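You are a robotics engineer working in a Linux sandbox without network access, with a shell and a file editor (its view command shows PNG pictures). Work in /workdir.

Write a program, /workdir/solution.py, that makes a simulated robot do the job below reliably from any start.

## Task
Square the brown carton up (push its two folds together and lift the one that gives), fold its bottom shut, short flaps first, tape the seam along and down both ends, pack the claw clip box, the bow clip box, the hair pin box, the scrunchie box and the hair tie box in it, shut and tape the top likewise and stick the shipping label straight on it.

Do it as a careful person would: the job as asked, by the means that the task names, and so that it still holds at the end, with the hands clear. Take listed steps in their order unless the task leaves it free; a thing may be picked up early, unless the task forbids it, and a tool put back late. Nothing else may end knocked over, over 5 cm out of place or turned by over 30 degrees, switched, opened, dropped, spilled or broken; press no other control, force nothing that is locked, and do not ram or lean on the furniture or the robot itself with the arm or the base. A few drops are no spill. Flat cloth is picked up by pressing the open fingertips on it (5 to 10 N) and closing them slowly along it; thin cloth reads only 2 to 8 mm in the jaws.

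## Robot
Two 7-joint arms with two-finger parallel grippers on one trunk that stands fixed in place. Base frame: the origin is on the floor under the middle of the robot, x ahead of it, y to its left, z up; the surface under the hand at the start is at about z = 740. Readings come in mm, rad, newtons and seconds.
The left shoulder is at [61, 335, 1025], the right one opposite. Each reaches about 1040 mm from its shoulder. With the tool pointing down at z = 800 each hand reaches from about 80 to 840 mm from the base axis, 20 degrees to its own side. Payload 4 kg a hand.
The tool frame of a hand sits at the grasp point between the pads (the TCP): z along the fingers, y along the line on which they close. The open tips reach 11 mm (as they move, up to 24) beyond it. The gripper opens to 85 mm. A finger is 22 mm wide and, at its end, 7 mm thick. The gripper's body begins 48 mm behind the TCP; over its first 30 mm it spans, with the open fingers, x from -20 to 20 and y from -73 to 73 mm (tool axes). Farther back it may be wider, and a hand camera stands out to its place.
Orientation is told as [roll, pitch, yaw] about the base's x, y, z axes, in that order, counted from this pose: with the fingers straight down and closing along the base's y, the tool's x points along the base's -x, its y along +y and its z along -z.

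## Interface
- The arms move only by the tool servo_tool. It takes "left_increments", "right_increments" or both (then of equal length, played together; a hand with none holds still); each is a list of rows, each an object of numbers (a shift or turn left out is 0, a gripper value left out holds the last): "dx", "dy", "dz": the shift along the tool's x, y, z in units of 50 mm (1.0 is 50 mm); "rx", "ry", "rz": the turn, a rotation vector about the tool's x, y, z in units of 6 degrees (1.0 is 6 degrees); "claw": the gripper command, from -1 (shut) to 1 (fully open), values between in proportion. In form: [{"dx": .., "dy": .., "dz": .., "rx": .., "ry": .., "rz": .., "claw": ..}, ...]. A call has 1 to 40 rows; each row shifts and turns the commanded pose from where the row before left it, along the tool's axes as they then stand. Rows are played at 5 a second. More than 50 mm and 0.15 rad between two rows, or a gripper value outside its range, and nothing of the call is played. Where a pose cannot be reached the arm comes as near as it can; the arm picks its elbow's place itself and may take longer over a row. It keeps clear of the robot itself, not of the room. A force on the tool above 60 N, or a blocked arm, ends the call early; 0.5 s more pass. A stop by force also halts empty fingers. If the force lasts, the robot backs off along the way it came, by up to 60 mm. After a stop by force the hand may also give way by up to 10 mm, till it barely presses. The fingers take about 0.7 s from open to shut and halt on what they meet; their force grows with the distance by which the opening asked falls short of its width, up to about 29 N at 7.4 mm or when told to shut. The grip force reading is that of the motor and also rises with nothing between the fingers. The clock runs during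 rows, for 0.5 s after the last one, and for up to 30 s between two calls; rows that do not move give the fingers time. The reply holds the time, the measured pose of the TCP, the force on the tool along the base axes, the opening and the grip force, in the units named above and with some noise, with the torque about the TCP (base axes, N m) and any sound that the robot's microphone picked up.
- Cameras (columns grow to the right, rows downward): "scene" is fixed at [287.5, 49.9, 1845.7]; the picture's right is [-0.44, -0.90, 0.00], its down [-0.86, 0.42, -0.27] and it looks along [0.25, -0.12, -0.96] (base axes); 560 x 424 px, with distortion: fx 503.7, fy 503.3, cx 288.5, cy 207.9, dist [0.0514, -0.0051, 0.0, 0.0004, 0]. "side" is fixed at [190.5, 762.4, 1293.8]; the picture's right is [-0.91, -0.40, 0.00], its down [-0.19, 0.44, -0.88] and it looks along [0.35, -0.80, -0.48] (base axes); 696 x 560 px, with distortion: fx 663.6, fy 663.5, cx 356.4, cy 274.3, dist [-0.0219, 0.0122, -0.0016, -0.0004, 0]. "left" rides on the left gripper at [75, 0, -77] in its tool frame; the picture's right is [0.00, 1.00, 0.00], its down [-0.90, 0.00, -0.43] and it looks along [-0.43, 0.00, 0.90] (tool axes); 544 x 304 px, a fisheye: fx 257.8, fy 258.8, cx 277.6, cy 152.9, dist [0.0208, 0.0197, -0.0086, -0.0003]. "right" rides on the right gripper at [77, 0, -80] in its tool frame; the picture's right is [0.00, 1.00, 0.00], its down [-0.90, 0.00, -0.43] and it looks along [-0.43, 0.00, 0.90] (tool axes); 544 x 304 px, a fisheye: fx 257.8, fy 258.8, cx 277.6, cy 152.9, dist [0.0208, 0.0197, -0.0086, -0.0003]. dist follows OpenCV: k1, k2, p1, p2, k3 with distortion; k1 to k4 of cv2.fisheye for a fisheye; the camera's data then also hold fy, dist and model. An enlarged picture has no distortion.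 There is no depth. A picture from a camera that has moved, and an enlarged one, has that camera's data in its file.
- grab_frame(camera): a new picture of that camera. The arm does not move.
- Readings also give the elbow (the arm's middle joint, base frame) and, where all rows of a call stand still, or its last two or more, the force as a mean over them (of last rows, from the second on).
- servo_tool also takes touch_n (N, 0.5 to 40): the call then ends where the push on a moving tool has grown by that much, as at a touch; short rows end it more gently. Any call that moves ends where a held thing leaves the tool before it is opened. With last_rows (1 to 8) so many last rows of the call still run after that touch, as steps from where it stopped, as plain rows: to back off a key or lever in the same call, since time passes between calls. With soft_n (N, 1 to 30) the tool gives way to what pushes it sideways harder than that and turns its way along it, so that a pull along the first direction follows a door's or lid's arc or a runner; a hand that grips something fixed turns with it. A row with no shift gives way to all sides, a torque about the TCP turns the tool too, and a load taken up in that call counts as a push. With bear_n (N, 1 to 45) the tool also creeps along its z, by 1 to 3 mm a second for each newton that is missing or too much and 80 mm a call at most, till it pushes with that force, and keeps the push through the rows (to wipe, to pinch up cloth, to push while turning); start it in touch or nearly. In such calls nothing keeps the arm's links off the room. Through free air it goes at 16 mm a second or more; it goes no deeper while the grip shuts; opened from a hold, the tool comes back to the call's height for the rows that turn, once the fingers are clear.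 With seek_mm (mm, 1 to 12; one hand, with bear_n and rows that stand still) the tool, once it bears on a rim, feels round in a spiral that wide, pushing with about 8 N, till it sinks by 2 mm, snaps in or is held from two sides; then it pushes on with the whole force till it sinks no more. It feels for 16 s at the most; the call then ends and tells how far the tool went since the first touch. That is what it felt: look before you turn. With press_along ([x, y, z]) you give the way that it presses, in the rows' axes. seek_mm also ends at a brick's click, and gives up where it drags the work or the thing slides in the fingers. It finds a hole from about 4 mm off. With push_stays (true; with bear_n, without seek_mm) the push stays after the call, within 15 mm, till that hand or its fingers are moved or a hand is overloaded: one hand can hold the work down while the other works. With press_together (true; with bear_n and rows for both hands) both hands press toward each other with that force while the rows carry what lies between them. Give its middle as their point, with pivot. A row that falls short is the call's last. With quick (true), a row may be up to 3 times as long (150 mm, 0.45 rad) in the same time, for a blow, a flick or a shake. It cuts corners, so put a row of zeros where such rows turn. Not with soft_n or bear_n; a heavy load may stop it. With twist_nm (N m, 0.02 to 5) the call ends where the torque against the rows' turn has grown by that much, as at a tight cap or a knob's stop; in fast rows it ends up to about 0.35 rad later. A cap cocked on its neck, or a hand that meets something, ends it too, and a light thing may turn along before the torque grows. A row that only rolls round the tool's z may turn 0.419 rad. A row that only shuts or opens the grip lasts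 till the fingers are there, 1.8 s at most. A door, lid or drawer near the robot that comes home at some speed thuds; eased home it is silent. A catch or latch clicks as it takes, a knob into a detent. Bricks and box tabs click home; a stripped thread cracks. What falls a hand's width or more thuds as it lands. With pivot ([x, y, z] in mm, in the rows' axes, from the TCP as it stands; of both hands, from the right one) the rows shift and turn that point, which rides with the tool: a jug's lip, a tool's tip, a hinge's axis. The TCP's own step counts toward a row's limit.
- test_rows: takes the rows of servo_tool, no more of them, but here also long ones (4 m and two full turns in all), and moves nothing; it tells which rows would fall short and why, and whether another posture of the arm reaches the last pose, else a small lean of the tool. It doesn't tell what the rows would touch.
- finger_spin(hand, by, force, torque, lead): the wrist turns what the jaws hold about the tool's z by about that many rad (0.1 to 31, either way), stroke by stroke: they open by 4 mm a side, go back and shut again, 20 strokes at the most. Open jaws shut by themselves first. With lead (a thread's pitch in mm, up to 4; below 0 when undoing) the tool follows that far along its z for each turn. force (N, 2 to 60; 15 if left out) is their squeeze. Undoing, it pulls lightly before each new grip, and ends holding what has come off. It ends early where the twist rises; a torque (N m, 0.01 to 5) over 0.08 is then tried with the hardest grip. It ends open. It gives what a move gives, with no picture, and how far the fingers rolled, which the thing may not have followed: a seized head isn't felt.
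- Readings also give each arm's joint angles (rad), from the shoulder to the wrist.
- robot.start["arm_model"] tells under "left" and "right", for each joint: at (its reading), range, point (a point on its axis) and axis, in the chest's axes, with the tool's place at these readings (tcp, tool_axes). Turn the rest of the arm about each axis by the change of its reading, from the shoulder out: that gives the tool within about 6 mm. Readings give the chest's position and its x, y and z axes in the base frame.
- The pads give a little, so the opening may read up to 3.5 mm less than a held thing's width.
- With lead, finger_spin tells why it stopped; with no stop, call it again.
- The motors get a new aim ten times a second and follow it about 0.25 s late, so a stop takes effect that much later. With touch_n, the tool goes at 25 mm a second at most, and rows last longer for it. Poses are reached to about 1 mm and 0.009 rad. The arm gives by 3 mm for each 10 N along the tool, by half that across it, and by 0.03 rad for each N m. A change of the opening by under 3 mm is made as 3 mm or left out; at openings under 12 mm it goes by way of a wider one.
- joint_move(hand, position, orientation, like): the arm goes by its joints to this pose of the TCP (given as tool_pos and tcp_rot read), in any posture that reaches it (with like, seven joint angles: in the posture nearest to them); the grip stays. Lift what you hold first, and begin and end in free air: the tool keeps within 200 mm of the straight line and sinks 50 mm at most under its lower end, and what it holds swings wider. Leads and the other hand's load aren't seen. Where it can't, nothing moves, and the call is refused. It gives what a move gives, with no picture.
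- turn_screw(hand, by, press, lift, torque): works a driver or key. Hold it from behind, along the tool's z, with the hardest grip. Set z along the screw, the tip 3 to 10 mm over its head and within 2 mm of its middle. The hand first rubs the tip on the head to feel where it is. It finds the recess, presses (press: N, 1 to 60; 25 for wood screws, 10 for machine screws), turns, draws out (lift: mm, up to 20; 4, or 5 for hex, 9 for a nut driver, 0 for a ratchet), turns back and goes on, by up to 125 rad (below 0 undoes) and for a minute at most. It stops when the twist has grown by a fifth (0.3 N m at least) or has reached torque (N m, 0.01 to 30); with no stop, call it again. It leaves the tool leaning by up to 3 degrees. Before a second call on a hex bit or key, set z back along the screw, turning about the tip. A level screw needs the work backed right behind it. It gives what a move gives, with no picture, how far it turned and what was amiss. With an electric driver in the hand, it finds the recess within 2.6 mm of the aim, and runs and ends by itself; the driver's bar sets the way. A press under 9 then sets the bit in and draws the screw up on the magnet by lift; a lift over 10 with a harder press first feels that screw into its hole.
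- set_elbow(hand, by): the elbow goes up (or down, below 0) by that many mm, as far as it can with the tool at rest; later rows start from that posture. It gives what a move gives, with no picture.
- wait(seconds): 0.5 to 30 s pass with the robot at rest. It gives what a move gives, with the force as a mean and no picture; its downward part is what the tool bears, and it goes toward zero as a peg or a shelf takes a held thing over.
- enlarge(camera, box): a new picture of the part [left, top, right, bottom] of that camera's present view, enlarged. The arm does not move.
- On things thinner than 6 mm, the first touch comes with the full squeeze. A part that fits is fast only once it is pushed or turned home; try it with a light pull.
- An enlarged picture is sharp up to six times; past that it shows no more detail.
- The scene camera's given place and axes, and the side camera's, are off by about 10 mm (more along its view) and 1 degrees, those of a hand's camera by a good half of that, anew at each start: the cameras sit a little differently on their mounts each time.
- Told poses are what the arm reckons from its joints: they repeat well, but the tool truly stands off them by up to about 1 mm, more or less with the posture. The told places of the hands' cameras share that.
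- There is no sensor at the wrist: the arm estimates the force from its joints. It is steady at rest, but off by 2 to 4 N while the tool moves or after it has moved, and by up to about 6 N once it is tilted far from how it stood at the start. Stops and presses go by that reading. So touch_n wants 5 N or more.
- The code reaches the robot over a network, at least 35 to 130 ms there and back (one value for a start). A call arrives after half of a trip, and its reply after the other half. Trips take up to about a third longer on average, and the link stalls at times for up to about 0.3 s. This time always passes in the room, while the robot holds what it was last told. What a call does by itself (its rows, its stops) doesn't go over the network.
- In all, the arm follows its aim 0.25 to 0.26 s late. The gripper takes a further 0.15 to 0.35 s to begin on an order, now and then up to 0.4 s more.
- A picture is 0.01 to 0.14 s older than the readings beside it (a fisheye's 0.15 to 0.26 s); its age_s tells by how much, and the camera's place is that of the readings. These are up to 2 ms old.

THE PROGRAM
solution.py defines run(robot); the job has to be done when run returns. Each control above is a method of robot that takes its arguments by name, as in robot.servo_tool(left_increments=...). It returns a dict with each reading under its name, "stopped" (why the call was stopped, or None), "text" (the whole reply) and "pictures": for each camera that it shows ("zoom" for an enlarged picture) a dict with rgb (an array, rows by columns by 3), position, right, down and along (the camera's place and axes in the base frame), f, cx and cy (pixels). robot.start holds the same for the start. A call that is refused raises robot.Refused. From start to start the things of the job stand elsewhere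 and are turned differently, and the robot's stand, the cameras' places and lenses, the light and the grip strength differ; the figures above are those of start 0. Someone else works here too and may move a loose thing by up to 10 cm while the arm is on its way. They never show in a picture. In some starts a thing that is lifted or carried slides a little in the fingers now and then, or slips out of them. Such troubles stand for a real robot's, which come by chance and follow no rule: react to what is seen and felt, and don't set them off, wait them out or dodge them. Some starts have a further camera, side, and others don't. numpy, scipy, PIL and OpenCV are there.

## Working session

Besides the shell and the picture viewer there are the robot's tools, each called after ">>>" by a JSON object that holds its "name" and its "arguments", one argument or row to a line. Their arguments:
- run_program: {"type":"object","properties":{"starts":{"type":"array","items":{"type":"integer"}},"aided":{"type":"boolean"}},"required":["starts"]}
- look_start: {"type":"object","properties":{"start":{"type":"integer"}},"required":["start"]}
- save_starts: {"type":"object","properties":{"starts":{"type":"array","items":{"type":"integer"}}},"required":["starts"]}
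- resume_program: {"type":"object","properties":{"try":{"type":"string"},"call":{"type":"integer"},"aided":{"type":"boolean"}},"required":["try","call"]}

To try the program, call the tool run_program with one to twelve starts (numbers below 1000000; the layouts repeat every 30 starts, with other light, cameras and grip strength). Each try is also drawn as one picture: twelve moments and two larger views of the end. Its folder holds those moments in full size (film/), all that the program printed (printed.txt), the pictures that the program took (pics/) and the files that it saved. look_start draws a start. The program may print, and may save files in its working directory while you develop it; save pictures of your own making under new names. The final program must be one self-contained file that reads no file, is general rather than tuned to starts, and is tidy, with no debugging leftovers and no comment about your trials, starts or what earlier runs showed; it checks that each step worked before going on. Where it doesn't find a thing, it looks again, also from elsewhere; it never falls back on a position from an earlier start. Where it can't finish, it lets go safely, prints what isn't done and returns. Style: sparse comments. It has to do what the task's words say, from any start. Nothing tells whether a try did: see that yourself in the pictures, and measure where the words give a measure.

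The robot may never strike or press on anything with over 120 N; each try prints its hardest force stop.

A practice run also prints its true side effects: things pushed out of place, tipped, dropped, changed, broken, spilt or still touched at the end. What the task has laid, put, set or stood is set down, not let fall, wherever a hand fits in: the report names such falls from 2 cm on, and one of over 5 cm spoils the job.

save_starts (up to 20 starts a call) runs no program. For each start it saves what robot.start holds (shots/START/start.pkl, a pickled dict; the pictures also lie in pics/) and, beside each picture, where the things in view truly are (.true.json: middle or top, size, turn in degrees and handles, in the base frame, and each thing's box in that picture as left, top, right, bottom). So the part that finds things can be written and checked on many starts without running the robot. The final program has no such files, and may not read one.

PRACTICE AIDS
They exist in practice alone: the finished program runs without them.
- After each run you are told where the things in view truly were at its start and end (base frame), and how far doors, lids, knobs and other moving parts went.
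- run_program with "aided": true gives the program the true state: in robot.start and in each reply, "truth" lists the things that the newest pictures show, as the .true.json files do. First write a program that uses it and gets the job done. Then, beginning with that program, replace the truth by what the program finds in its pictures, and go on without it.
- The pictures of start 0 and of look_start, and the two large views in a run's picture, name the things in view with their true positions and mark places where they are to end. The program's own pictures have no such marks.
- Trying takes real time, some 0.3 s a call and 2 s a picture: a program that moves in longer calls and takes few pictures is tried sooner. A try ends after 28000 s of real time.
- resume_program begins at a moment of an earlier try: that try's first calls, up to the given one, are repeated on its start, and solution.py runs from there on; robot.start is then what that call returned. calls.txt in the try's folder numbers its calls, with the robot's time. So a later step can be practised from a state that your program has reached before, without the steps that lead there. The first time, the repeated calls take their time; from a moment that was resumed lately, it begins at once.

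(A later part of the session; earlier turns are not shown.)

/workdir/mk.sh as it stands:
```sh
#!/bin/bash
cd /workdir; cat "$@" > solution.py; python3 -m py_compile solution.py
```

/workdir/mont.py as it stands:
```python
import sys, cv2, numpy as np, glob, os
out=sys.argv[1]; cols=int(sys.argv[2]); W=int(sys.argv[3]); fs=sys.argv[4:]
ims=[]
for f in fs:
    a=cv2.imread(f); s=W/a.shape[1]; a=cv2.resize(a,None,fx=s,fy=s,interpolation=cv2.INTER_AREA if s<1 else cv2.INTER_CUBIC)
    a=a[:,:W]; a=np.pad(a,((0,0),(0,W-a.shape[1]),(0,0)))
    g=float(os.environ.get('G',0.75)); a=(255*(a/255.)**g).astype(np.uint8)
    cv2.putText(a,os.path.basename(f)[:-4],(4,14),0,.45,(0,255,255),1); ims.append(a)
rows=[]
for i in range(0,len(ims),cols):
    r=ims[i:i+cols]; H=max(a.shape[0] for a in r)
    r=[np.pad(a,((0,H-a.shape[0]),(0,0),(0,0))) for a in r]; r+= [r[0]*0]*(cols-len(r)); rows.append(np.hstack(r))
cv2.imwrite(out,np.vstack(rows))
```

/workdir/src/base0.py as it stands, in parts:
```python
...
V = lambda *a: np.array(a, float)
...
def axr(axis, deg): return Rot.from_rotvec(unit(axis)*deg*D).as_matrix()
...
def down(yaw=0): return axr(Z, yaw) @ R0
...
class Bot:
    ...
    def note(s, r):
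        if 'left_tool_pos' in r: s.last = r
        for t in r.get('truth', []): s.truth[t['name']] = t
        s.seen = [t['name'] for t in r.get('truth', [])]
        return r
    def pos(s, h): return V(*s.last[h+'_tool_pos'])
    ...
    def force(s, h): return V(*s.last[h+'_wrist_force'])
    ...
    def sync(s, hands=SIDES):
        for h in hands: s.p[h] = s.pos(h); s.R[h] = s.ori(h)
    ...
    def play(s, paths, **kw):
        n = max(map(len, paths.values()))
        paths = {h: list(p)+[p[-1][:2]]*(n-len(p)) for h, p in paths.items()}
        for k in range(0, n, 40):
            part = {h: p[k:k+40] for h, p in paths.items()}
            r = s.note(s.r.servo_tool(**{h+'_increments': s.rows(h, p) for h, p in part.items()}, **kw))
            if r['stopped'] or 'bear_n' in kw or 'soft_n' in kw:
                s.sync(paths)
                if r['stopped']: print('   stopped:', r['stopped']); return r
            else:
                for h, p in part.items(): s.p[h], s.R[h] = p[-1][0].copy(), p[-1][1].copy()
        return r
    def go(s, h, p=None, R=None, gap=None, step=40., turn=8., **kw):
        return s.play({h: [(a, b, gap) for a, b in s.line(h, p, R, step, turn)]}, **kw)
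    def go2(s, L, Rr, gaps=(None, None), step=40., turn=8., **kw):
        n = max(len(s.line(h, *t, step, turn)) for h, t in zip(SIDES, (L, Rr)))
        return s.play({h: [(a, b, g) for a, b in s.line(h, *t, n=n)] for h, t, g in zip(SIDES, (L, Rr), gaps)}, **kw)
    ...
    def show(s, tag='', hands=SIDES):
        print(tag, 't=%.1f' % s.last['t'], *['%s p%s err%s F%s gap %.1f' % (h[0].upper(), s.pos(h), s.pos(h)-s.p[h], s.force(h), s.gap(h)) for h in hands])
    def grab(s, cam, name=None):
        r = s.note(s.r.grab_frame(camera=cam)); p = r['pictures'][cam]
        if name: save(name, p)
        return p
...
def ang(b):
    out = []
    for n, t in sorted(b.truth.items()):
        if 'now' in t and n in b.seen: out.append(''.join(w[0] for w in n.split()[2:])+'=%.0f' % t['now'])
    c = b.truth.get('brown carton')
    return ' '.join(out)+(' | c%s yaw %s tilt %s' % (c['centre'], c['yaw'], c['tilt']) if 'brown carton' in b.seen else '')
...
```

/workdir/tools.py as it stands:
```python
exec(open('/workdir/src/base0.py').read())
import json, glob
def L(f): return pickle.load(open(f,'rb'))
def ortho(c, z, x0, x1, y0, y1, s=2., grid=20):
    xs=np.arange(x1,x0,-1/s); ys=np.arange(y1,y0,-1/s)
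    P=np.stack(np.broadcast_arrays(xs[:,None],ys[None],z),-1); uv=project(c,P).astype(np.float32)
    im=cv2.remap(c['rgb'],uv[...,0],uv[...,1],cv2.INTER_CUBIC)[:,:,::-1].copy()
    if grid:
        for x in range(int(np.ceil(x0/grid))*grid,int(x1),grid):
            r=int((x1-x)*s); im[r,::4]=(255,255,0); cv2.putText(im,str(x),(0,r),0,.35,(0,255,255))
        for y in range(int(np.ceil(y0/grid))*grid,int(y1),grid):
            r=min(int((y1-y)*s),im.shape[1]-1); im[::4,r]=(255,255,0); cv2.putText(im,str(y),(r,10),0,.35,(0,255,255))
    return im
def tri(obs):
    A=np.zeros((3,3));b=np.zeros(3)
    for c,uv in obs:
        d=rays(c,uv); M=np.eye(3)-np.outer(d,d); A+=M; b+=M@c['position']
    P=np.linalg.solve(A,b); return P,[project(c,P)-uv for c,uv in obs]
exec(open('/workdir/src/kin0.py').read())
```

View /workdir/tmp/m.png

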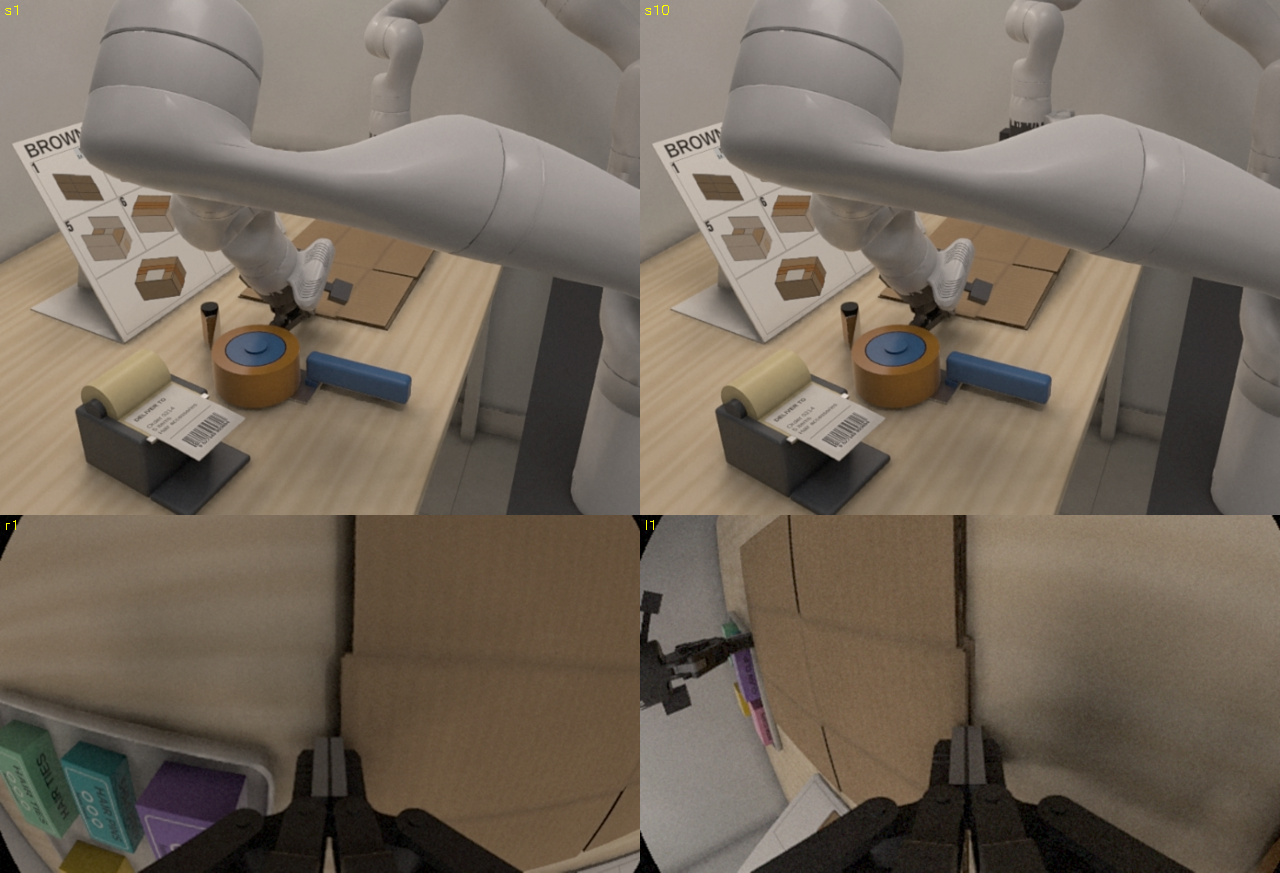

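```bash
cd /workdir; python3 - <<'E'
s=open('src/base0.py').read()
s=s.replace("print('   stopped:', r['stopped'])","print('   stopped:', r['stopped'][:75])")
open('src/base0.py','w').write(s)
E
cat > exp/e2.py <<'E'
def run(robot):
    b = Bot(robot)
    t = b.truth['brown carton']; c = V(*t['centre']); c[2] = 740; a = t['yaw']*D
    u = V(np.cos(a), np.sin(a), 0); v = np.cross(Z, u); yaw = t['yaw']+90
    RL = axr(v, -40) @ down(yaw); RR = down(yaw)
    tcp = lambda tip, R: tip-R[:, 2]*24
    lf = c-105*u; rf = c+252*u
    b.go2((tcp(lf-20*u+80*Z, RL), RL), (tcp(rf+14*u+80*Z, RR), RR), gaps=(0, 0))
    b.go2((tcp(lf-20*u+15*Z, RL), RL), (tcp(rf+14*u+15*Z, RR), RR))
    b.go2((tcp(lf-12*u+4*Z, RL), RL), (tcp(rf+14*u+1.5*Z, RR), RR), step=4); b.show('low')
    for k in range(12):
        s = 5 if k < 2 else 2
        b.go2((b.p['left']+s*u, None), (b.p['right']-s*u, None), step=2); b.show('in %d' % k); print(ang(b))
        if b.truth['brown carton left wall']['now'] > 4: break
    p0 = b.p['right'].copy()
    for th in (5, 10, 20, 35, 50, 70, 90):
        q = p0+147*((np.cos(th*D)-1)*u+np.sin(th*D)*Z)
        b.go('right', q, step=6); b.show('th %d' % th); print(ang(b))
        if th in (10, 50, 90): b.grab('scene', 's%d' % th)
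E
./mk.sh src/base0.py exp/e2.py
```

```text
(no output)
```

>>> {"name": "run_program", "arguments": {
  "starts": [9],
  "aided": true
}}

```text
start 9: the program ran to its end; ended at 29 s after 25 calls; force stops 0; side effects: ct carton right is still touched; ct carton back is still touched; ct carton left is still touched; picture: runs/006_start9/film.png
truly, at the start (base frame, mm): brown carton middle [488.0, 5.0, 742.0], turned -91.0 degrees; claw clip box middle [539.0, -319.0, 761.0], turned -9.0 degrees; brown carton inside top [449.0, 5.0, 818.0], turned -91.0 degrees; bow clip box middle [635.0, -339.0, 757.0], turned -14.0 degrees; hair pin box middle [522.0, -385.0, 754.0], turned -13.0 degrees; scrunchie box middle [621.0, -443.0, 761.0], turned -7.0 degrees; hair tie box middle [512.0, -448.0, 758.0], turned -10.0 degrees; shipping label middle [480.0, 457.0, 815.0], turned -100.0 degrees; brown carton left wall middle [489.0, 35.0, 748.0], turned to 2.0 degrees (shut 90.0, open 0.0); brown carton left top flap middle [569.0, 33.0, 748.0], turned to 0.0 degrees (shut 90.0, open 0.0); white order tray middle [574.0, -393.0, 747.0], turned -11.0 degrees; blue tape gun middle [449.0, 284.0, 769.0], turned -2.0 degrees; brown carton front top flap middle [572.0, 3.0, 742.0], turned to 0.0 degrees (shut 90.0, open 0.0); brown carton left bottom flap middle [409.0, 36.0, 748.0], turned to 0.0 degrees (shut 90.0, open 0.0); carton leaflet middle [764.0, 65.0, 873.0], turned -97.0 degrees; brown carton front bottom flap middle [405.0, 6.0, 742.0], turned to 0.0 degrees (shut 90.0, open 0.0)
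truly, at the end (base frame, mm): brown carton middle [486.0, -70.0, 765.0], turned -91.0 degrees; claw clip box middle [539.0, -313.0, 761.0], turned -10.0 degrees; brown carton inside top [447.0, -69.0, 841.0], turned -91.0 degrees; bow clip box middle [635.0, -336.0, 757.0], turned -15.0 degrees; hair pin box middle [521.0, -379.0, 754.0], turned -14.0 degrees; scrunchie box middle [618.0, -439.0, 761.0], turned -8.0 degrees; hair tie box middle [509.0, -442.0, 758.0], turned -11.0 degrees; shipping label middle [480.0, 457.0, 815.0], turned -100.0 degrees; brown carton left wall middle [490.0, 82.0, 824.0], turned to 127.1 degrees (shut 90.0, open 0.0); brown carton right wall middle [485.0, -131.0, 828.0], turned to 127.1 degrees (shut 90.0, open 0.0); brown carton left bottom flap middle [410.0, 84.0, 824.0], turned to -0.1 degrees (shut 90.0, open 0.0); brown carton left top flap middle [570.0, 80.0, 824.0], turned to -0.1 degrees (shut 90.0, open 0.0); brown carton back wall middle [488.0, 22.0, 887.0], turned to 52.9 degrees (shut 90.0, open 0.0); brown carton right top flap middle [565.0, -133.0, 828.0], turned to -0.1 degrees (shut 90.0, open 0.0); brown carton right bottom flap middle [405.0, -129.0, 828.0], turned to -0.1 degrees (shut 90.0, open 0.0); brown carton back top flap middle [572.0, 20.0, 887.0], turned to -0.1 degrees (shut 90.0, open 0.0)
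truly, parts that move: brown carton left wall turns from 90 (shut) to 0 (open) degrees: 2 at the start, 2 to 127.1 on the way, 127.1 at the end; brown carton left top flap turns from 90 (shut) to 0 (open) degrees: 0 at the start, -0.1 to 0 on the way, -0.1 at the end; brown carton front top flap turns from 90 (shut) to 0 (open) degrees: 0 at the start, 0 to 0 on the way, 0 at the end; brown carton left bottom flap turns from 90 (shut) to 0 (open) degrees: 0 at the start, -0.1 to 0 on the way, -0.1 at the end; brown carton front bottom flap turns from 90 (shut) to 0 (open) degrees: 0 at the start, 0 to 0 on the way, 0 at the end; brown carton right wall turns from 90 (shut) to 0 (open) degrees: 2 at the start, 2 to 127.1 on the way, 127.1 at the end; brown carton back wall turns from 90 (shut) to 0 (open) degrees: 178 at the start, 52.9 to 178 on the way, 52.9 at the end; brown carton right bottom flap turns from 90 (shut) to 0 (open) degrees: -0 at the start, -0.1 to -0 on the way, -0.1 at the end
91.0 tilt 0
in 9 t=13.8 L p[492.2 125.9 763.7] err[ 2.3 14.5  1.3] F[-2.4 26.8  6.4] gap 0.0 R p[ 485.1 -253.7  771.2] err[  1.3 -18.7   5.7] F[ -2.2 -27.3  14.8] gap 0.0
bbf=0 btf=0 bw=178 lbf=0 ltf=0 lw=2 rbf=-0 rw=2 | c[490.0, 5.0, 742.0] yaw -91.0 tilt 0
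in 10 t=14.6 L p[492.4 125.8 763.9] err[ 2.6 16.4  1.5] F[-1.7 29.5  6.5] gap 0.0 R p[ 485.1 -253.5  771.2] err[  1.3 -20.5   5.7] F[ -2.4 -30.3  14.8] gap 0.0
bbf=0 btf=0 bw=178 lbf=0 ltf=0 lw=2 rbf=-0 rw=2 | c[490.0, 5.0, 742.0] yaw -91.0 tilt 0
in 11 t=15.4 L p[492.7 125.7 764. ] err[ 2.9 18.3  1.6] F[-2.2 33.   7.4] gap 0.0 R p[ 485.  -253.3  771.1] err[  1.1 -22.3   5.6] F[ -1.5 -30.6  14.3] gap 0.0
bbf=0 btf=0 bw=178 lbf=0 ltf=0 lw=2 rbf=-0 rw=2 | c[490.0, 5.0, 742.0] yaw -91.0 tilt 0
th 5 t=16.7 L p[493.5 126.2 763.3] err[ 3.7 18.8  0.9] F[-2.2 33.7  8. ] gap 0.0 R p[ 483.8 -252.8  776.2] err[ -0.1 -22.4  -2.1] F[ -0.6 -30.   -0.2] gap 0.0
bbf=0 btf=0 bw=178 lbf=0 ltf=0 lw=2 rbf=-0 rw=2 | c[490.0, 5.0, 743.0] yaw -92.0 tilt 1
th 10 t=17.9 L p[493.6 126.4 763.3] err[ 3.8 19.   0.9] F[-1.7 34.2  7.7] gap 0.0 R p[ 483.5 -251.9  789.7] err[ -0.4 -23.2  -1.3] F[ -1.  -31.3  -0.1] gap 0.0
bbf=0 btf=0 bw=178 lbf=0 ltf=0 lw=2 rbf=-0 rw=2 | c[490.0, 5.0, 747.0] yaw -92.0 tilt 3
th 20 t=19.6 L p[493.6 126.6 763.4] err[ 3.8 19.2  1. ] F[-1.9 34.5  7.7] gap 0.0 R p[ 482.7 -248.5  816. ] err[ -1.3 -26.4   0.2] F[  0.2 -31.    2.1] gap 0.0
bbf=0 btf=0 bw=178 lbf=0 ltf=0 lw=2 rbf=-0 rw=2 | c[490.0, 6.0, 755.0] yaw -92.0 tilt 7
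th 35 t=21.6 L p[493.8 126.3 764. ] err[ 4.  18.9  1.6] F[-1.2 33.9  8.7] gap 0.0 R p[ 484.  -222.6  856.8] err[ -0.3 -18.2   7. ] F[ -4.4 -28.9  17. ] gap 0.0
bbf=-0 btf=-0 bw=143 lbf=-0 ltf=-0 lw=37 rbf=-0 rw=37 | c[490.0, 4.0, 742.0] yaw -92.0 tilt 0
th 50 t=23.6 L p[493.6 126.5 763.8] err[ 3.8 19.1  1.4] F[-1.2 34.   7.9] gap 0.0 R p[ 486.2 -190.2  889.4] err[  1.4 -11.7  11.3] F[ -4.8 -21.   25.9] gap 0.0
bbf=-0 btf=-0 bw=125 lbf=-0 ltf=-0 lw=55 rbf=-0 rw=55 | c[491.0, 3.0, 742.0] yaw -92.0 tilt 0
th 70 t=26.2 L p[491.7 114.1 762.8] err[1.9 6.7 0.4] F[ 0.7 15.2  3.3] gap 0.0 R p[ 488.2 -134.8  915.5] err[ 2.6 -0.5 11.9] F[-0.6 -4.6 23.7] gap 0.0
bbf=-0 btf=-0 bw=95 lbf=-0 ltf=-0 lw=85 rbf=-0 rw=85 | c[490.0, -13.0, 742.0] yaw -91.0 tilt 0
th 90 t=28.6 L p[489.8 108.9 761.3] err[ 0.   1.5 -1.1] F[-0.6  6.7 -1.1] gap 0.0 R p[486.6 -88.4 911.6] err[ 0.2 -4.4 -0.9] F[ 0.  -5.9  0.4] gap 0.0
bbf=-0 btf=-0 bw=53 lbf=-0 ltf=-0 lw=127 rbf=-0 rw=127 | c[486.0, -70.0, 765.0] yaw -91.0 tilt 0
```

```bash
cd /workdir; grep -v '^bb' runs/006_start9/printed.txt | head -10; r=runs/006_start9; python3 mont.py tmp/m.png 3 560 $r/s10.png $r/s50.png $r/s90.png
```

```text
low t=4.9 L p[490.1 136.7 762.4] err[-0.2 -0.7  0. ] F[ 0.1 -0.7  2.2] gap 0.0 R p[ 483.7 -261.4  771.5] err[ 0.3 -0.4  6. ] F[-2.9  0.1 13.3] gap 0.0
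in 0 t=6.1 L p[490.4 131.8 763. ] err[ 0.2 -0.6  0.6] F[-0.5  1.7  0.8] gap 0.0 R p[ 484.3 -258.1  771.6] err[ 0.9 -2.1  6.1] F[-1.  -3.5 12.6] gap 0.0
in 1 t=7.3 L p[490.2 128.1 762.4] err[0.1 0.7 0. ] F[-0.4  3.9 -0.3] gap 0.0 R p[ 485.  -255.   771.5] err[ 1.5 -4.   6. ] F[-0.7 -7.2 11.9] gap 0.0
in 2 t=8.1 L p[490.5 127.6 762.3] err[ 0.4  2.2 -0.1] F[-0.4  7.8  0.6] gap 0.0 R p[ 485.  -254.7  771.5] err[ 1.4 -5.7  6. ] F[-1.  -8.9 12.3] gap 0.0
in 3 t=8.9 L p[490.6 127.3 762.2] err[ 0.5  3.9 -0.2] F[-0.9  9.5  1.1] gap 0.0 R p[ 485.  -254.5  771.5] err[ 1.4 -7.5  6. ] F[ -1.3 -11.7  12.6] gap 0.0
in 4 t=9.8 L p[491.  127.1 762.2] err[ 1.   5.7 -0.2] F[-1.5 13.5  2.3] gap 0.0 R p[ 484.9 -254.3  771. ] err[ 1.3 -9.3  5.5] F[ -1.5 -14.6  13. ] gap 0.0
in 5 t=10.6 L p[491.2 126.9 763.2] err[1.2 7.5 0.8] F[-0.9 14.8  4.6] gap 0.0 R p[ 485.  -254.1  771. ] err[  1.3 -11.1   5.5] F[ -1.7 -17.1  13.2] gap 0.0
in 6 t=11.4 L p[491.3 126.4 763.3] err[1.3 9.  0.9] F[-1.2 18.6  4.9] gap 0.0 R p[ 485. -254.  771.] err[  1.3 -13.    5.5] F[ -1.7 -18.7  13.7] gap 0.0
in 7 t=12.2 L p[491.4 126.2 763.5] err[ 1.5 10.8  1.1] F[-1.9 22.1  5.6] gap 0.0 R p[ 485.  -253.9  771. ] err[  1.3 -14.9   5.5] F[ -1.9 -21.4  13.9] gap 0.0
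in 8 t=13.0 L p[491.6 126.1 763.6] err[ 1.7 12.7  1.2] F[-2.2 25.3  6.3] gap 0.0 R p[ 485.1 -253.8  771.3] err[  1.3 -16.8   5.8] F[ -2.2 -24.4  14.2] gap 0.0
```

View /workdir/tmp/m.png

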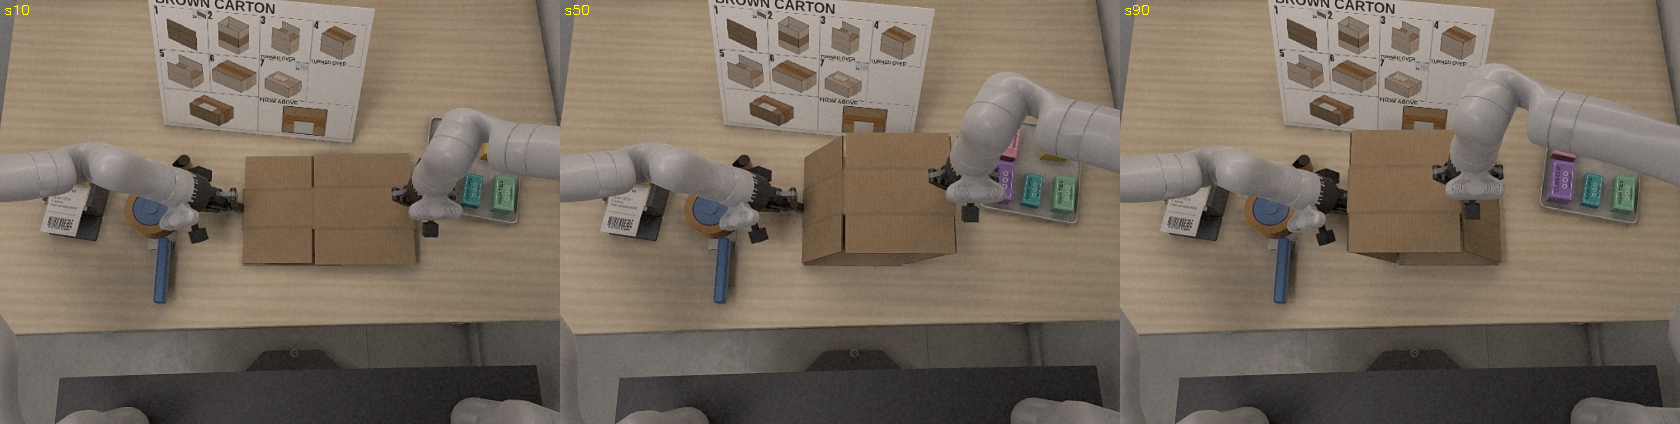

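```bash
cd /workdir; cat > exp/e2.py <<'E'
def run(robot):
    b = Bot(robot)
    t = b.truth['brown carton']; c = V(*t['centre']); c[2] = 740; a = t['yaw']*D
    u = V(np.cos(a), np.sin(a), 0); v = np.cross(Z, u); yaw = t['yaw']+90
    tcp = lambda tip, R: tip-R[:, 2]*24
    lf = c-105*u; rf = c+252*u
    def st():
        T = b.truth
        return 'FL %.0f %.0f FR %.0f %.0f lw %.1f tilt %s z %s' % (-b.force('left')@u, b.force('left')[2], b.force('right')@u, b.force('right')[2], T['brown carton left wall']['now'], T['brown carton']['tilt'], T['brown carton']['centre'][2])
    RL = down(yaw); RR = down(yaw)
    b.go2((tcp(lf-20*u+80*Z, RL), RL), (tcp(rf+14*u+80*Z, RR), RR), gaps=(0, 0))
    b.grab('scene')
    for s in (5, 9, 13, 17):
        b.go2((tcp(lf-14*u+12*Z, RL), RL), (tcp(rf+14*u+12*Z, RR), RR))
        b.go2((tcp(lf-14*u+1.5*Z, RL), RL), (tcp(rf+14*u+1.5*Z, RR), RR), step=4); b.show('low')
        b.go2((b.p['left']+(7+s)*u, None), (b.p['right']-(7+s)*u, None), step=3); print(s, st())
        b.note(robot.wait(seconds=2)); print(' wait', st())
        p0 = b.p['right'].copy(); done = False
        for th in (4, 8, 12, 16, 20, 25, 30):
            q = p0+147*((np.cos(th*D*.65)-1)*u+np.sin(th*D)*Z)
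            b.go('right', q, step=6); print(' th', th, st())
            if b.truth['brown carton left wall']['now'] > 6: done = True; break
        if done: break
        b.go('right', p0, step=8)
        b.go2((b.p['left']-(7+s)*u, None), (b.p['right']+(7+s)*u, None), step=6)
    b.show('end'); b.grab('left', 'l'); b.grab('right', 'r')
E
./mk.sh src/base0.py exp/e2.py
```

```text
(no output)
```

>>> {"name": "run_program", "arguments": {
  "starts": [7],
  "aided": true
}}

```text
start 7: the program ran to its end; ended at 64 s after 50 calls; force stops 0; side effects: ct carton is still touched; ct carton left is still touched; ct carton back is still touched; picture: runs/007_start7/film.png
truly, at the start (base frame, mm): brown carton middle [469.0, 49.0, 742.0], turned -96.0 degrees; claw clip box middle [562.0, -418.0, 761.0], turned -171.0 degrees; brown carton inside top [430.0, 54.0, 818.0], turned -96.0 degrees; bow clip box middle [464.0, -428.0, 757.0], turned -176.0 degrees; hair pin box middle [557.0, -350.0, 754.0], turned -175.0 degrees; scrunchie box middle [446.0, -326.0, 761.0], turned -169.0 degrees; hair tie box middle [548.0, -287.0, 758.0], turned -172.0 degrees; shipping label middle [531.0, 478.0, 815.0], turned -97.0 degrees; white order tray middle [506.0, -358.0, 747.0], turned -173.0 degrees; brown carton left wall middle [472.0, 79.0, 748.0], turned to 2.0 degrees (shut 90.0, open 0.0); brown carton left bottom flap middle [393.0, 88.0, 748.0], turned to 0.0 degrees (shut 90.0, open 0.0); brown carton front bottom flap middle [386.0, 59.0, 742.0], turned to 0.0 degrees (shut 90.0, open 0.0); brown carton left top flap middle [552.0, 70.0, 748.0], turned to 0.0 degrees (shut 90.0, open 0.0); brown carton front top flap middle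 [552.0, 40.0, 742.0], turned to 0.0 degrees (shut 90.0, open 0.0); brown carton back wall middle [452.0, -100.0, 751.0], turned to 178.0 degrees (shut 90.0, open 0.0); brown carton back bottom flap middle [369.0, -90.0, 751.0], turned to 0.0 degrees (shut 90.0, open 0.0)
truly, at the end (base frame, mm): brown carton middle [469.0, 56.0, 742.0], turned -96.0 degrees; claw clip box middle [562.0, -418.0, 761.0], turned -171.0 degrees; brown carton inside top [429.0, 60.0, 818.0], turned -96.0 degrees; bow clip box middle [464.0, -428.0, 757.0], turned -176.0 degrees; hair pin box middle [557.0, -350.0, 754.0], turned -175.0 degrees; scrunchie box middle [446.0, -326.0, 761.0], turned -169.0 degrees; hair tie box middle [548.0, -287.0, 758.0], turned -172.0 degrees; shipping label middle [531.0, 478.0, 815.0], turned -97.0 degrees; brown carton left wall middle [472.0, 89.0, 764.0], turned to 14.0 degrees (shut 90.0, open 0.0); brown carton right wall middle [450.0, -121.0, 760.0], turned to 14.0 degrees (shut 90.0, open 0.0); brown carton left top flap middle [552.0, 81.0, 764.0], turned to -0.0 degrees (shut 90.0, open 0.0); brown carton left bottom flap middle [393.0, 97.0, 764.0], turned to -0.0 degrees (shut 90.0, open 0.0); brown carton back wall middle [454.0, -88.0, 782.0], turned to 166.0 degrees (shut 90.0, open 0.0); brown carton right bottom flap middle [371.0, -113.0, 760.0], turned to -0.0 degrees (shut 90.0, open 0.0); brown carton front top flap middle [552.0, 48.0, 742.0], turned to 0.0 degrees (shut 90.0, open 0.0); brown carton front bottom flap middle [385.0, 65.0, 742.0], turned to 0.0 degrees (shut 90.0, open 0.0)
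truly, parts that move: brown carton left wall turns from 90 (shut) to 0 (open) degrees: 2 at the start, 2 to 14 on the way, 14 at the end; brown carton left bottom flap turns from 90 (shut) to 0 (open) degrees: 0 at the start, 0 to 0 on the way, -0 at the end; brown carton front bottom flap turns from 90 (shut) to 0 (open) degrees: 0 at the start, 0 to 0 on the way, 0 at the end; brown carton left top flap turns from 90 (shut) to 0 (open) degrees: 0 at the start, 0 to 0 on the way, -0 at the end; brown carton front top flap turns from 90 (shut) to 0 (open) degrees: 0 at the start, 0 to 0 on the way, 0 at the end; brown carton back wall turns from 90 (shut) to 0 (open) degrees: 178 at the start, 166 to 178 on the way, 166 at the end; brown carton back bottom flap turns from 90 (shut) to 0 (open) degrees: 0 at the start, 0 to 0 on the way, 0 at the end; brown carton right wall turns from 90 (shut) to 0 (open) degrees: 2 at the start, 2 to 14 on the way, 14 at the end
low t=4.2 L p[481.8 166.6 765.6] err[ 0.4 -0.7  0.1] F[ 0.5  0.3 -0.8] gap 0.0 R p[ 440.7 -216.3  765.2] err[-0.5 -0.8 -0.3] F[-1.3 -1.4  2.2] gap 0.0
5 FL 16 3 FR 20 4 lw 2.0 tilt 1 z 743.0
 wait FL 16 3 FR 19 5 lw 2.0 tilt 1 z 743.0
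 th 4 FL 15 0 FR 18 -0 lw 2.0 tilt 1 z 744.0
 th 8 FL 15 -0 FR 17 -0 lw 2.0 tilt 3 z 747.0
 th 12 FL 15 -0 FR 16 -1 lw 2.0 tilt 4 z 750.0
 th 16 FL 15 -0 FR 17 -0 lw 2.0 tilt 6 z 753.0
 th 20 FL 15 0 FR 17 1 lw 2.0 tilt 8 z 756.0
 th 25 FL 15 0 FR 17 2 lw 2.0 tilt 10 z 759.0
 th 30 FL 16 0 FR 17 3 lw 2.0 tilt 12 z 763.0
low t=20.8 L p[482.  166.9 765.7] err[ 0.6 -0.4  0.2] F[-0.2 -1.5  0.4] gap 0.0 R p[ 441.3 -215.8  764.6] err[ 0.1 -0.3 -0.9] F[-0.1 -1.2  2.1] gap 0.0
9 FL 19 4 FR 22 4 lw 2.0 tilt 0 z 742.0
 wait FL 19 4 FR 22 4 lw 2.0 tilt 0 z 742.0
 th 4 FL 19 4 FR 20 -1 lw 2.0 tilt 1 z 744.0
 th 8 FL 20 4 FR 20 -1 lw 2.0 tilt 3 z 747.0
 th 12 FL 19 4 FR 20 -0 lw 2.0 tilt 5 z 750.0
 th 16 FL 20 4 FR 21 2 lw 2.1 tilt 6 z 753.0
 th 20 FL 20 4 FR 20 1 lw 2.1 tilt 8 z 756.0
 th 25 FL 21 4 FR 20 2 lw 2.0 tilt 10 z 760.0
 th 30 FL 21 5 FR 20 1 lw 2.0 tilt 12 z 763.0
low t=38.2 L p[481.7 166.5 765.4] err[ 0.3 -0.8 -0.1] F[-1.4 -1.8 -0.4] gap 0.0 R p[ 441.6 -214.7  764.7] err[ 0.4  0.8 -0.8] F[-1.3 -1.   1.2] gap 0.0
13 FL 23 4 FR 29 7 lw 2.0 tilt 0 z 742.0
 wait FL 24 4 FR 29 7 lw 2.0 tilt 0 z 742.0
 th 4 FL 25 6 FR 26 -2 lw 2.0 tilt 1 z 744.0
 th 8 FL 25 6 FR 26 -0 lw 2.0 tilt 3 z 747.0
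 th 12 FL 25 6 FR 27 0 lw 2.1 tilt 5 z 750.0
 th 16 FL 25 6 FR 27 1 lw 2.1 tilt 6 z 753.0
 th 20 FL 25 6 FR 27 2 lw 2.1 tilt 8 z 756.0
 th 25 FL 25 6 FR 27 2 lw 2.0 tilt 10 z 760.0
 th 30 FL 25 6 FR 24 5 lw 2.0 tilt 12 z 763.0
low t=55.9 L p[481.5 166.2 765.4] err[ 0.1 -1.1 -0.1] F[-2.7  1.5  1. ] gap 0.0 R p[ 441.7 -214.1  764.9] err[ 0.5  1.4 -0.6] F[-1.5 -0.3  1.5] gap 0.0
17 FL 29 4 FR 36 6 lw 2.0 tilt 0 z 742.0
 wait FL 29 5 FR 36 6 lw 2.0 tilt 0 z 742.0
 th 4 FL 29 4 FR 34 -0 lw 2.0 tilt 1 z 744.0
 th 8 FL 30 4 FR 33 1 lw 2.1 tilt 3 z 747.0
 th 12 FL 32 8 FR 33 5 lw 13.7 tilt 0 z 742.0
end t=63.8 L p[481.2 163.5 767.1] err[ 2.3 20.   1.6] F[ 0.9 31.7  8. ] gap 0.0 R p[ 442.9 -205.8  794.6] err[ -0.9 -15.5  -1.5] F[ -4.4 -32.3   4.6] gap 0.0
```

```bash
cd /workdir
cat > exp/e3.py <<'E'
def run(robot):
    b = Bot(robot)
    t = b.truth['brown carton']; c = V(*t['centre']); c[2] = 740; a = t['yaw']*D
    u = V(np.cos(a), np.sin(a), 0); v = np.cross(Z, u); yaw = t['yaw']+90
    tcp = lambda tip, R: tip-R[:, 2]*24
    lf = c-105*u
    print(c, b.pos('left'), b.pos('right'))
    def st():
        T = b.truth
        return 'FL %.0f %.0f FR %.0f %.0f lw %.1f tilt %s c %s' % (-b.force('left')@u, b.force('left')[2], b.force('right')@u, b.force('right')[2], T['brown carton left wall']['now'], T['brown carton']['tilt'], (V(*T['brown carton']['centre'])-c)@np.array([u,v,Z]).T)
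    b.go2((b.pos('left')-14*u, None), (b.pos('right')+14*u, None), step=6); print(st())
E
./mk.sh src/base0.py exp/e3.py; tail -5 runs/007_start7/calls.txt
```

```text
46 61.9 s servo_tool
47 62.9 s servo_tool
48 63.8 s servo_tool
49 63.9 s grab_frame
50 64.0 s grab_frame
```

```bash
cd /workdir; cat >> exp/e3.py <<'E'
    b.go2((b.p['left']-5*u, None), (b.p['right']+3*u, None), step=6); print(st()); b.sync()
    def pose(th):
        P = lf+(207+147*np.cos(th*D))*u+(147*np.sin(th*D)+4)*Z
        be = np.degrees(np.arctan2(147*np.sin(th*D), 207+147*np.cos(th*D)))*0.6
        R = axr(v, be) @ down(yaw); n = axr(v, be) @ u
        if n[2] < 0: print('sign')
        return tcp(P+n*10+R[:, 2]*12, R), R
    RL = axr(v, -50) @ down(yaw)
    tipL = b.p['left']+b.R['left'][:, 2]*24
    b.go('left', tcp(tipL+4.5*Z+2*u, RL), RL); b.show('L')
    th0 = b.truth['brown carton left wall']['now']
    b.go('right', *pose(th0), step=5); print(st())
    cur = th0
    for top in (45, 90, 110, 130):
        b.play({'right': [pose(t) for t in np.arange(cur, top+.1, 2.5)]}); print('to', top, st())
        b.note(robot.wait(seconds=1)); print('   ', st())
        if top == 130: b.grab('scene', 's130')
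        cur = max(10, top-60)
        b.play({'right': [pose(t) for t in np.arange(top, cur-.1, -5)]}); print('back', cur, st())
        b.note(robot.wait(seconds=5)); print('   ', st())
    b.note(robot.wait(seconds=30)); print('   ', st())
    b.grab('scene', 's')
E
./mk.sh src/base0.py exp/e3.py
```

```text
(no output)
```

>>> {"name": "resume_program", "arguments": {
  "try": "007_start7",
  "call": 48,
  "aided": true
}}

```text
start 7: the program ran to its end; ended at 166 s after 23 calls; force stops 0; side effects: ct carton back is still touched; picture: runs/008_start7/film.png
truly, at the start (base frame, mm): brown carton middle [469.0, 49.0, 742.0], turned -96.0 degrees; claw clip box middle [562.0, -418.0, 761.0], turned -171.0 degrees; brown carton inside top [430.0, 54.0, 818.0], turned -96.0 degrees; bow clip box middle [464.0, -428.0, 757.0], turned -176.0 degrees; hair pin box middle [557.0, -350.0, 754.0], turned -175.0 degrees; scrunchie box middle [446.0, -326.0, 761.0], turned -169.0 degrees; hair tie box middle [548.0, -287.0, 758.0], turned -172.0 degrees; shipping label middle [531.0, 478.0, 815.0], turned -97.0 degrees; white order tray middle [506.0, -358.0, 747.0], turned -173.0 degrees; brown carton left wall middle [472.0, 79.0, 748.0], turned to 2.0 degrees (shut 90.0, open 0.0); brown carton left bottom flap middle [393.0, 88.0, 748.0], turned to 0.0 degrees (shut 90.0, open 0.0); brown carton front bottom flap middle [386.0, 59.0, 742.0], turned to 0.0 degrees (shut 90.0, open 0.0); brown carton left top flap middle [552.0, 70.0, 748.0], turned to 0.0 degrees (shut 90.0, open 0.0); brown carton front top flap middle [552.0, 40.0, 742.0], turned to 0.0 degrees (shut 90.0, open 0.0); brown carton back wall middle [452.0, -100.0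, 751.0], turned to 178.0 degrees (shut 90.0, open 0.0); brown carton back bottom flap middle [369.0, -90.0, 751.0], turned to 0.0 degrees (shut 90.0, open 0.0)
truly, at the end (base frame, mm): brown carton middle [455.0, -77.0, 742.0], turned -96.0 degrees; claw clip box middle [562.0, -418.0, 761.0], turned -171.0 degrees; brown carton inside top [416.0, -73.0, 818.0], turned -96.0 degrees; bow clip box middle [464.0, -428.0, 757.0], turned -176.0 degrees; hair pin box middle [557.0, -350.0, 754.0], turned -175.0 degrees; scrunchie box middle [446.0, -326.0, 761.0], turned -169.0 degrees; hair tie box middle [548.0, -287.0, 758.0], turned -172.0 degrees; shipping label middle [531.0, 478.0, 815.0], turned -97.0 degrees; brown carton right wall middle [448.0, -141.0, 807.0], turned to 124.0 degrees (shut 90.0, open 0.0); brown carton back wall middle [464.0, 7.0, 870.0], turned to 56.0 degrees (shut 90.0, open 0.0); brown carton left wall middle [470.0, 71.0, 805.0], turned to 124.0 degrees (shut 90.0, open 0.0); brown carton right bottom flap middle [369.0, -133.0, 807.0], turned to 0.2 degrees (shut 90.0, open 0.0); brown carton right top flap middle [528.0, -149.0, 807.0], turned to 0.0 degrees (shut 90.0, open 0.0); brown carton left top flap middle [550.0, 63.0, 805.0], turned to -0.0 degrees (shut 90.0, open 0.0); brown carton back bottom flap middle [380.0, 15.0, 870.0], turned to -0.0 degrees (shut 90.0, open 0.0); brown carton left bottom flap middle [391.0, 79.0, 805.0], turned to -0.0 degrees (shut 90.0, open 0.0)
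truly, parts that move: brown carton left wall turns from 90 (shut) to 0 (open) degrees: 2 at the start, 2 to 135 on the way, 124 at the end; brown carton left bottom flap turns from 90 (shut) to 0 (open) degrees: 0 at the start, 0 to 0 on the way, -0 at the end; brown carton front bottom flap turns from 90 (shut) to 0 (open) degrees: 0 at the start, 0 to 0 on the way, 0 at the end; brown carton left top flap turns from 90 (shut) to 0 (open) degrees: 0 at the start, 0 to 0 on the way, -0 at the end; brown carton front top flap turns from 90 (shut) to 0 (open) degrees: 0 at the start, 0 to 0 on the way, 0 at the end; brown carton back wall turns from 90 (shut) to 0 (open) degrees: 178 at the start, 45 to 178 on the way, 56 at the end; brown carton back bottom flap turns from 90 (shut) to 0 (open) degrees: 0 at the start, 0 to 0 on the way, -0 at the end; brown carton right wall turns from 90 (shut) to 0 (open) degrees: 2 at the start, 2 to 135 on the way, 124 at the end
[469.  56. 740.] [481.1 163.5 767.2] [ 442.9 -205.7  794.5]
FL 11 7 FR 11 0 lw 13.7 tilt 0 c [2.  0.2 2. ]
FL 8 3 FR 7 1 lw 10.3 tilt 1 c [2.  0.2 4. ]
L t=67.8 L p[484.1 180.4 761. ] err[ 0.7 -0.6 -1.2] F[0.7 3.  2. ] gap 0.0 R p[ 442.9 -208.1  794.7] err[0.6 1.  0.8] F[-1.9 -6.3  0.6] gap 0.0
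sign
FL 12 2 FR 16 2 lw 9.6 tilt 1 c [-5.1  0.5  5. ]
sign
sign
sign
sign
sign
sign
sign
sign
sign
sign
sign
sign
sign
sign
sign
to 45 FL 14 1 FR 16 10 lw 45.9 tilt 1 c [-6.1  0.4  4. ]
    FL 13 1 FR 15 9 lw 45.9 tilt 1 c [-5.1  0.5  4. ]
sign
sign
sign
sign
sign
sign
sign
sign
back 10 FL 12 2 FR 13 4 lw 11.1 tilt 2 c [-5.1  0.5  5. ]
    FL 12 2 FR 13 4 lw 10.8 tilt 2 c [-5.1  0.5  5. ]
sign
sign
sign
sign
sign
sign
sign
sign
sign
sign
sign
sign
sign
sign
sign
sign
sign
sign
sign
sign
sign
sign
sign
sign
sign
sign
sign
sign
sign
sign
sign
sign
sign
to 90 FL 3 -0 FR 3 6 lw 99.3 tilt 2 c [ 6.2 -1.4  6. ]
    FL 2 -0 FR 3 6 lw 99.4 tilt 2 c [ 6.2 -1.4  6. ]
sign
sign
sign
sign
sign
sign
sign
sign
sign
sign
sign
sign
sign
back 30 FL 8 3 FR 15 10 lw 32.2 tilt 2 c [-4.1  0.6  5. ]
    FL 8 3 FR 15 10 lw 32.3 tilt 2 c [-4.1  0.6  5. ]
sign
sign
sign
sign
sign
sign
sign
sign
sign
sign
sign
sign
sign
sign
sign
sign
sign
sign
sign
sign
sign
sign
sign
sign
sign
sign
sign
sign
sign
sign
sign
sign
sign
to 110 FL 4 0 FR 7 -0 lw 131.2 tilt 4 c [36.2 -0.2 14. ]
    FL 3 0 FR 7 -0 lw 131.9 tilt 4 c [38.3 -1.  15. ]
sign
sign
sign
sign
sign
sign
sign
sign
sign
sign
sign
sign
sign
back 50 FL -1 -0 FR 0 1 lw 76.3 tilt 0 c [29.3 -0.9  2. ]
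    FL -1 -0 FR 0 1 lw 76.3 tilt 0 c [29.3 -0.9  2. ]
sign
sign
sign
sign
sign
sign
sign
sign
sign
sign
sign
sign
sign
sign
sign
sign
sign
sign
sign
sign
sign
sign
sign
sign
sign
sign
sign
sign
sign
sign
sign
sign
sign
to 130 FL 28 -6 FR 42 39 lw 135.0 tilt 7 c [16.5  5.8 14. ]
    FL 29 -6 FR 41 39 lw 135.0 tilt 7 c [15.4  6.6 14. ]
sign
sign
sign
sign
sign
sign
sign
sign
sign
sign
sign
sign
sign
back 70 FL 1 1 FR -1 4 lw 123.7 tilt 0 c [132.7  -0.1   2. ]
    FL 0 1 FR -1 4 lw 123.8 tilt 0 c [132.7  -0.1   2. ]
    FL 1 1 FR -1 3 lw 124.0 tilt 0 c [133.7  -0.    2. ]
```

```bash
cd /workdir; python3 - <<'E'
s=open('exp/e3.py').read()
s=s.replace("R = axr(v, be) @ down(yaw); n = axr(v, be) @ u\n        if n[2] < 0: print('sign')","R = axr(v, -be) @ down(yaw); n = axr(v, -be) @ u")
s=s.replace("P+n*10+","P+n*9+").replace("(45, 90, 110, 130)","(90, 110, 125)").replace("tipL+4.5*Z+2*u","tipL+4.5*Z-2*u")
s=s.replace("        cur = max(10, top-60)\n","        cur = max(10, top-75)\n        b.grab('right', 'r%d' % top); b.grab('scene', 's%d' % top)\n")
s=s.replace("b.play({'right': [pose(t) for t in np.arange(top, cur-.1, -5)]}); print('back', cur, st())","""for t0 in np.arange(top, cur+1, -15):
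            b.play({'right': [pose(t) for t in np.arange(t0-5, t0-15.1, -5)]}); print('back', t0-15, st())""")
open('exp/e3.py','w').write(s)
E
./mk.sh src/base0.py exp/e3.py
```

```text
(no output)
```

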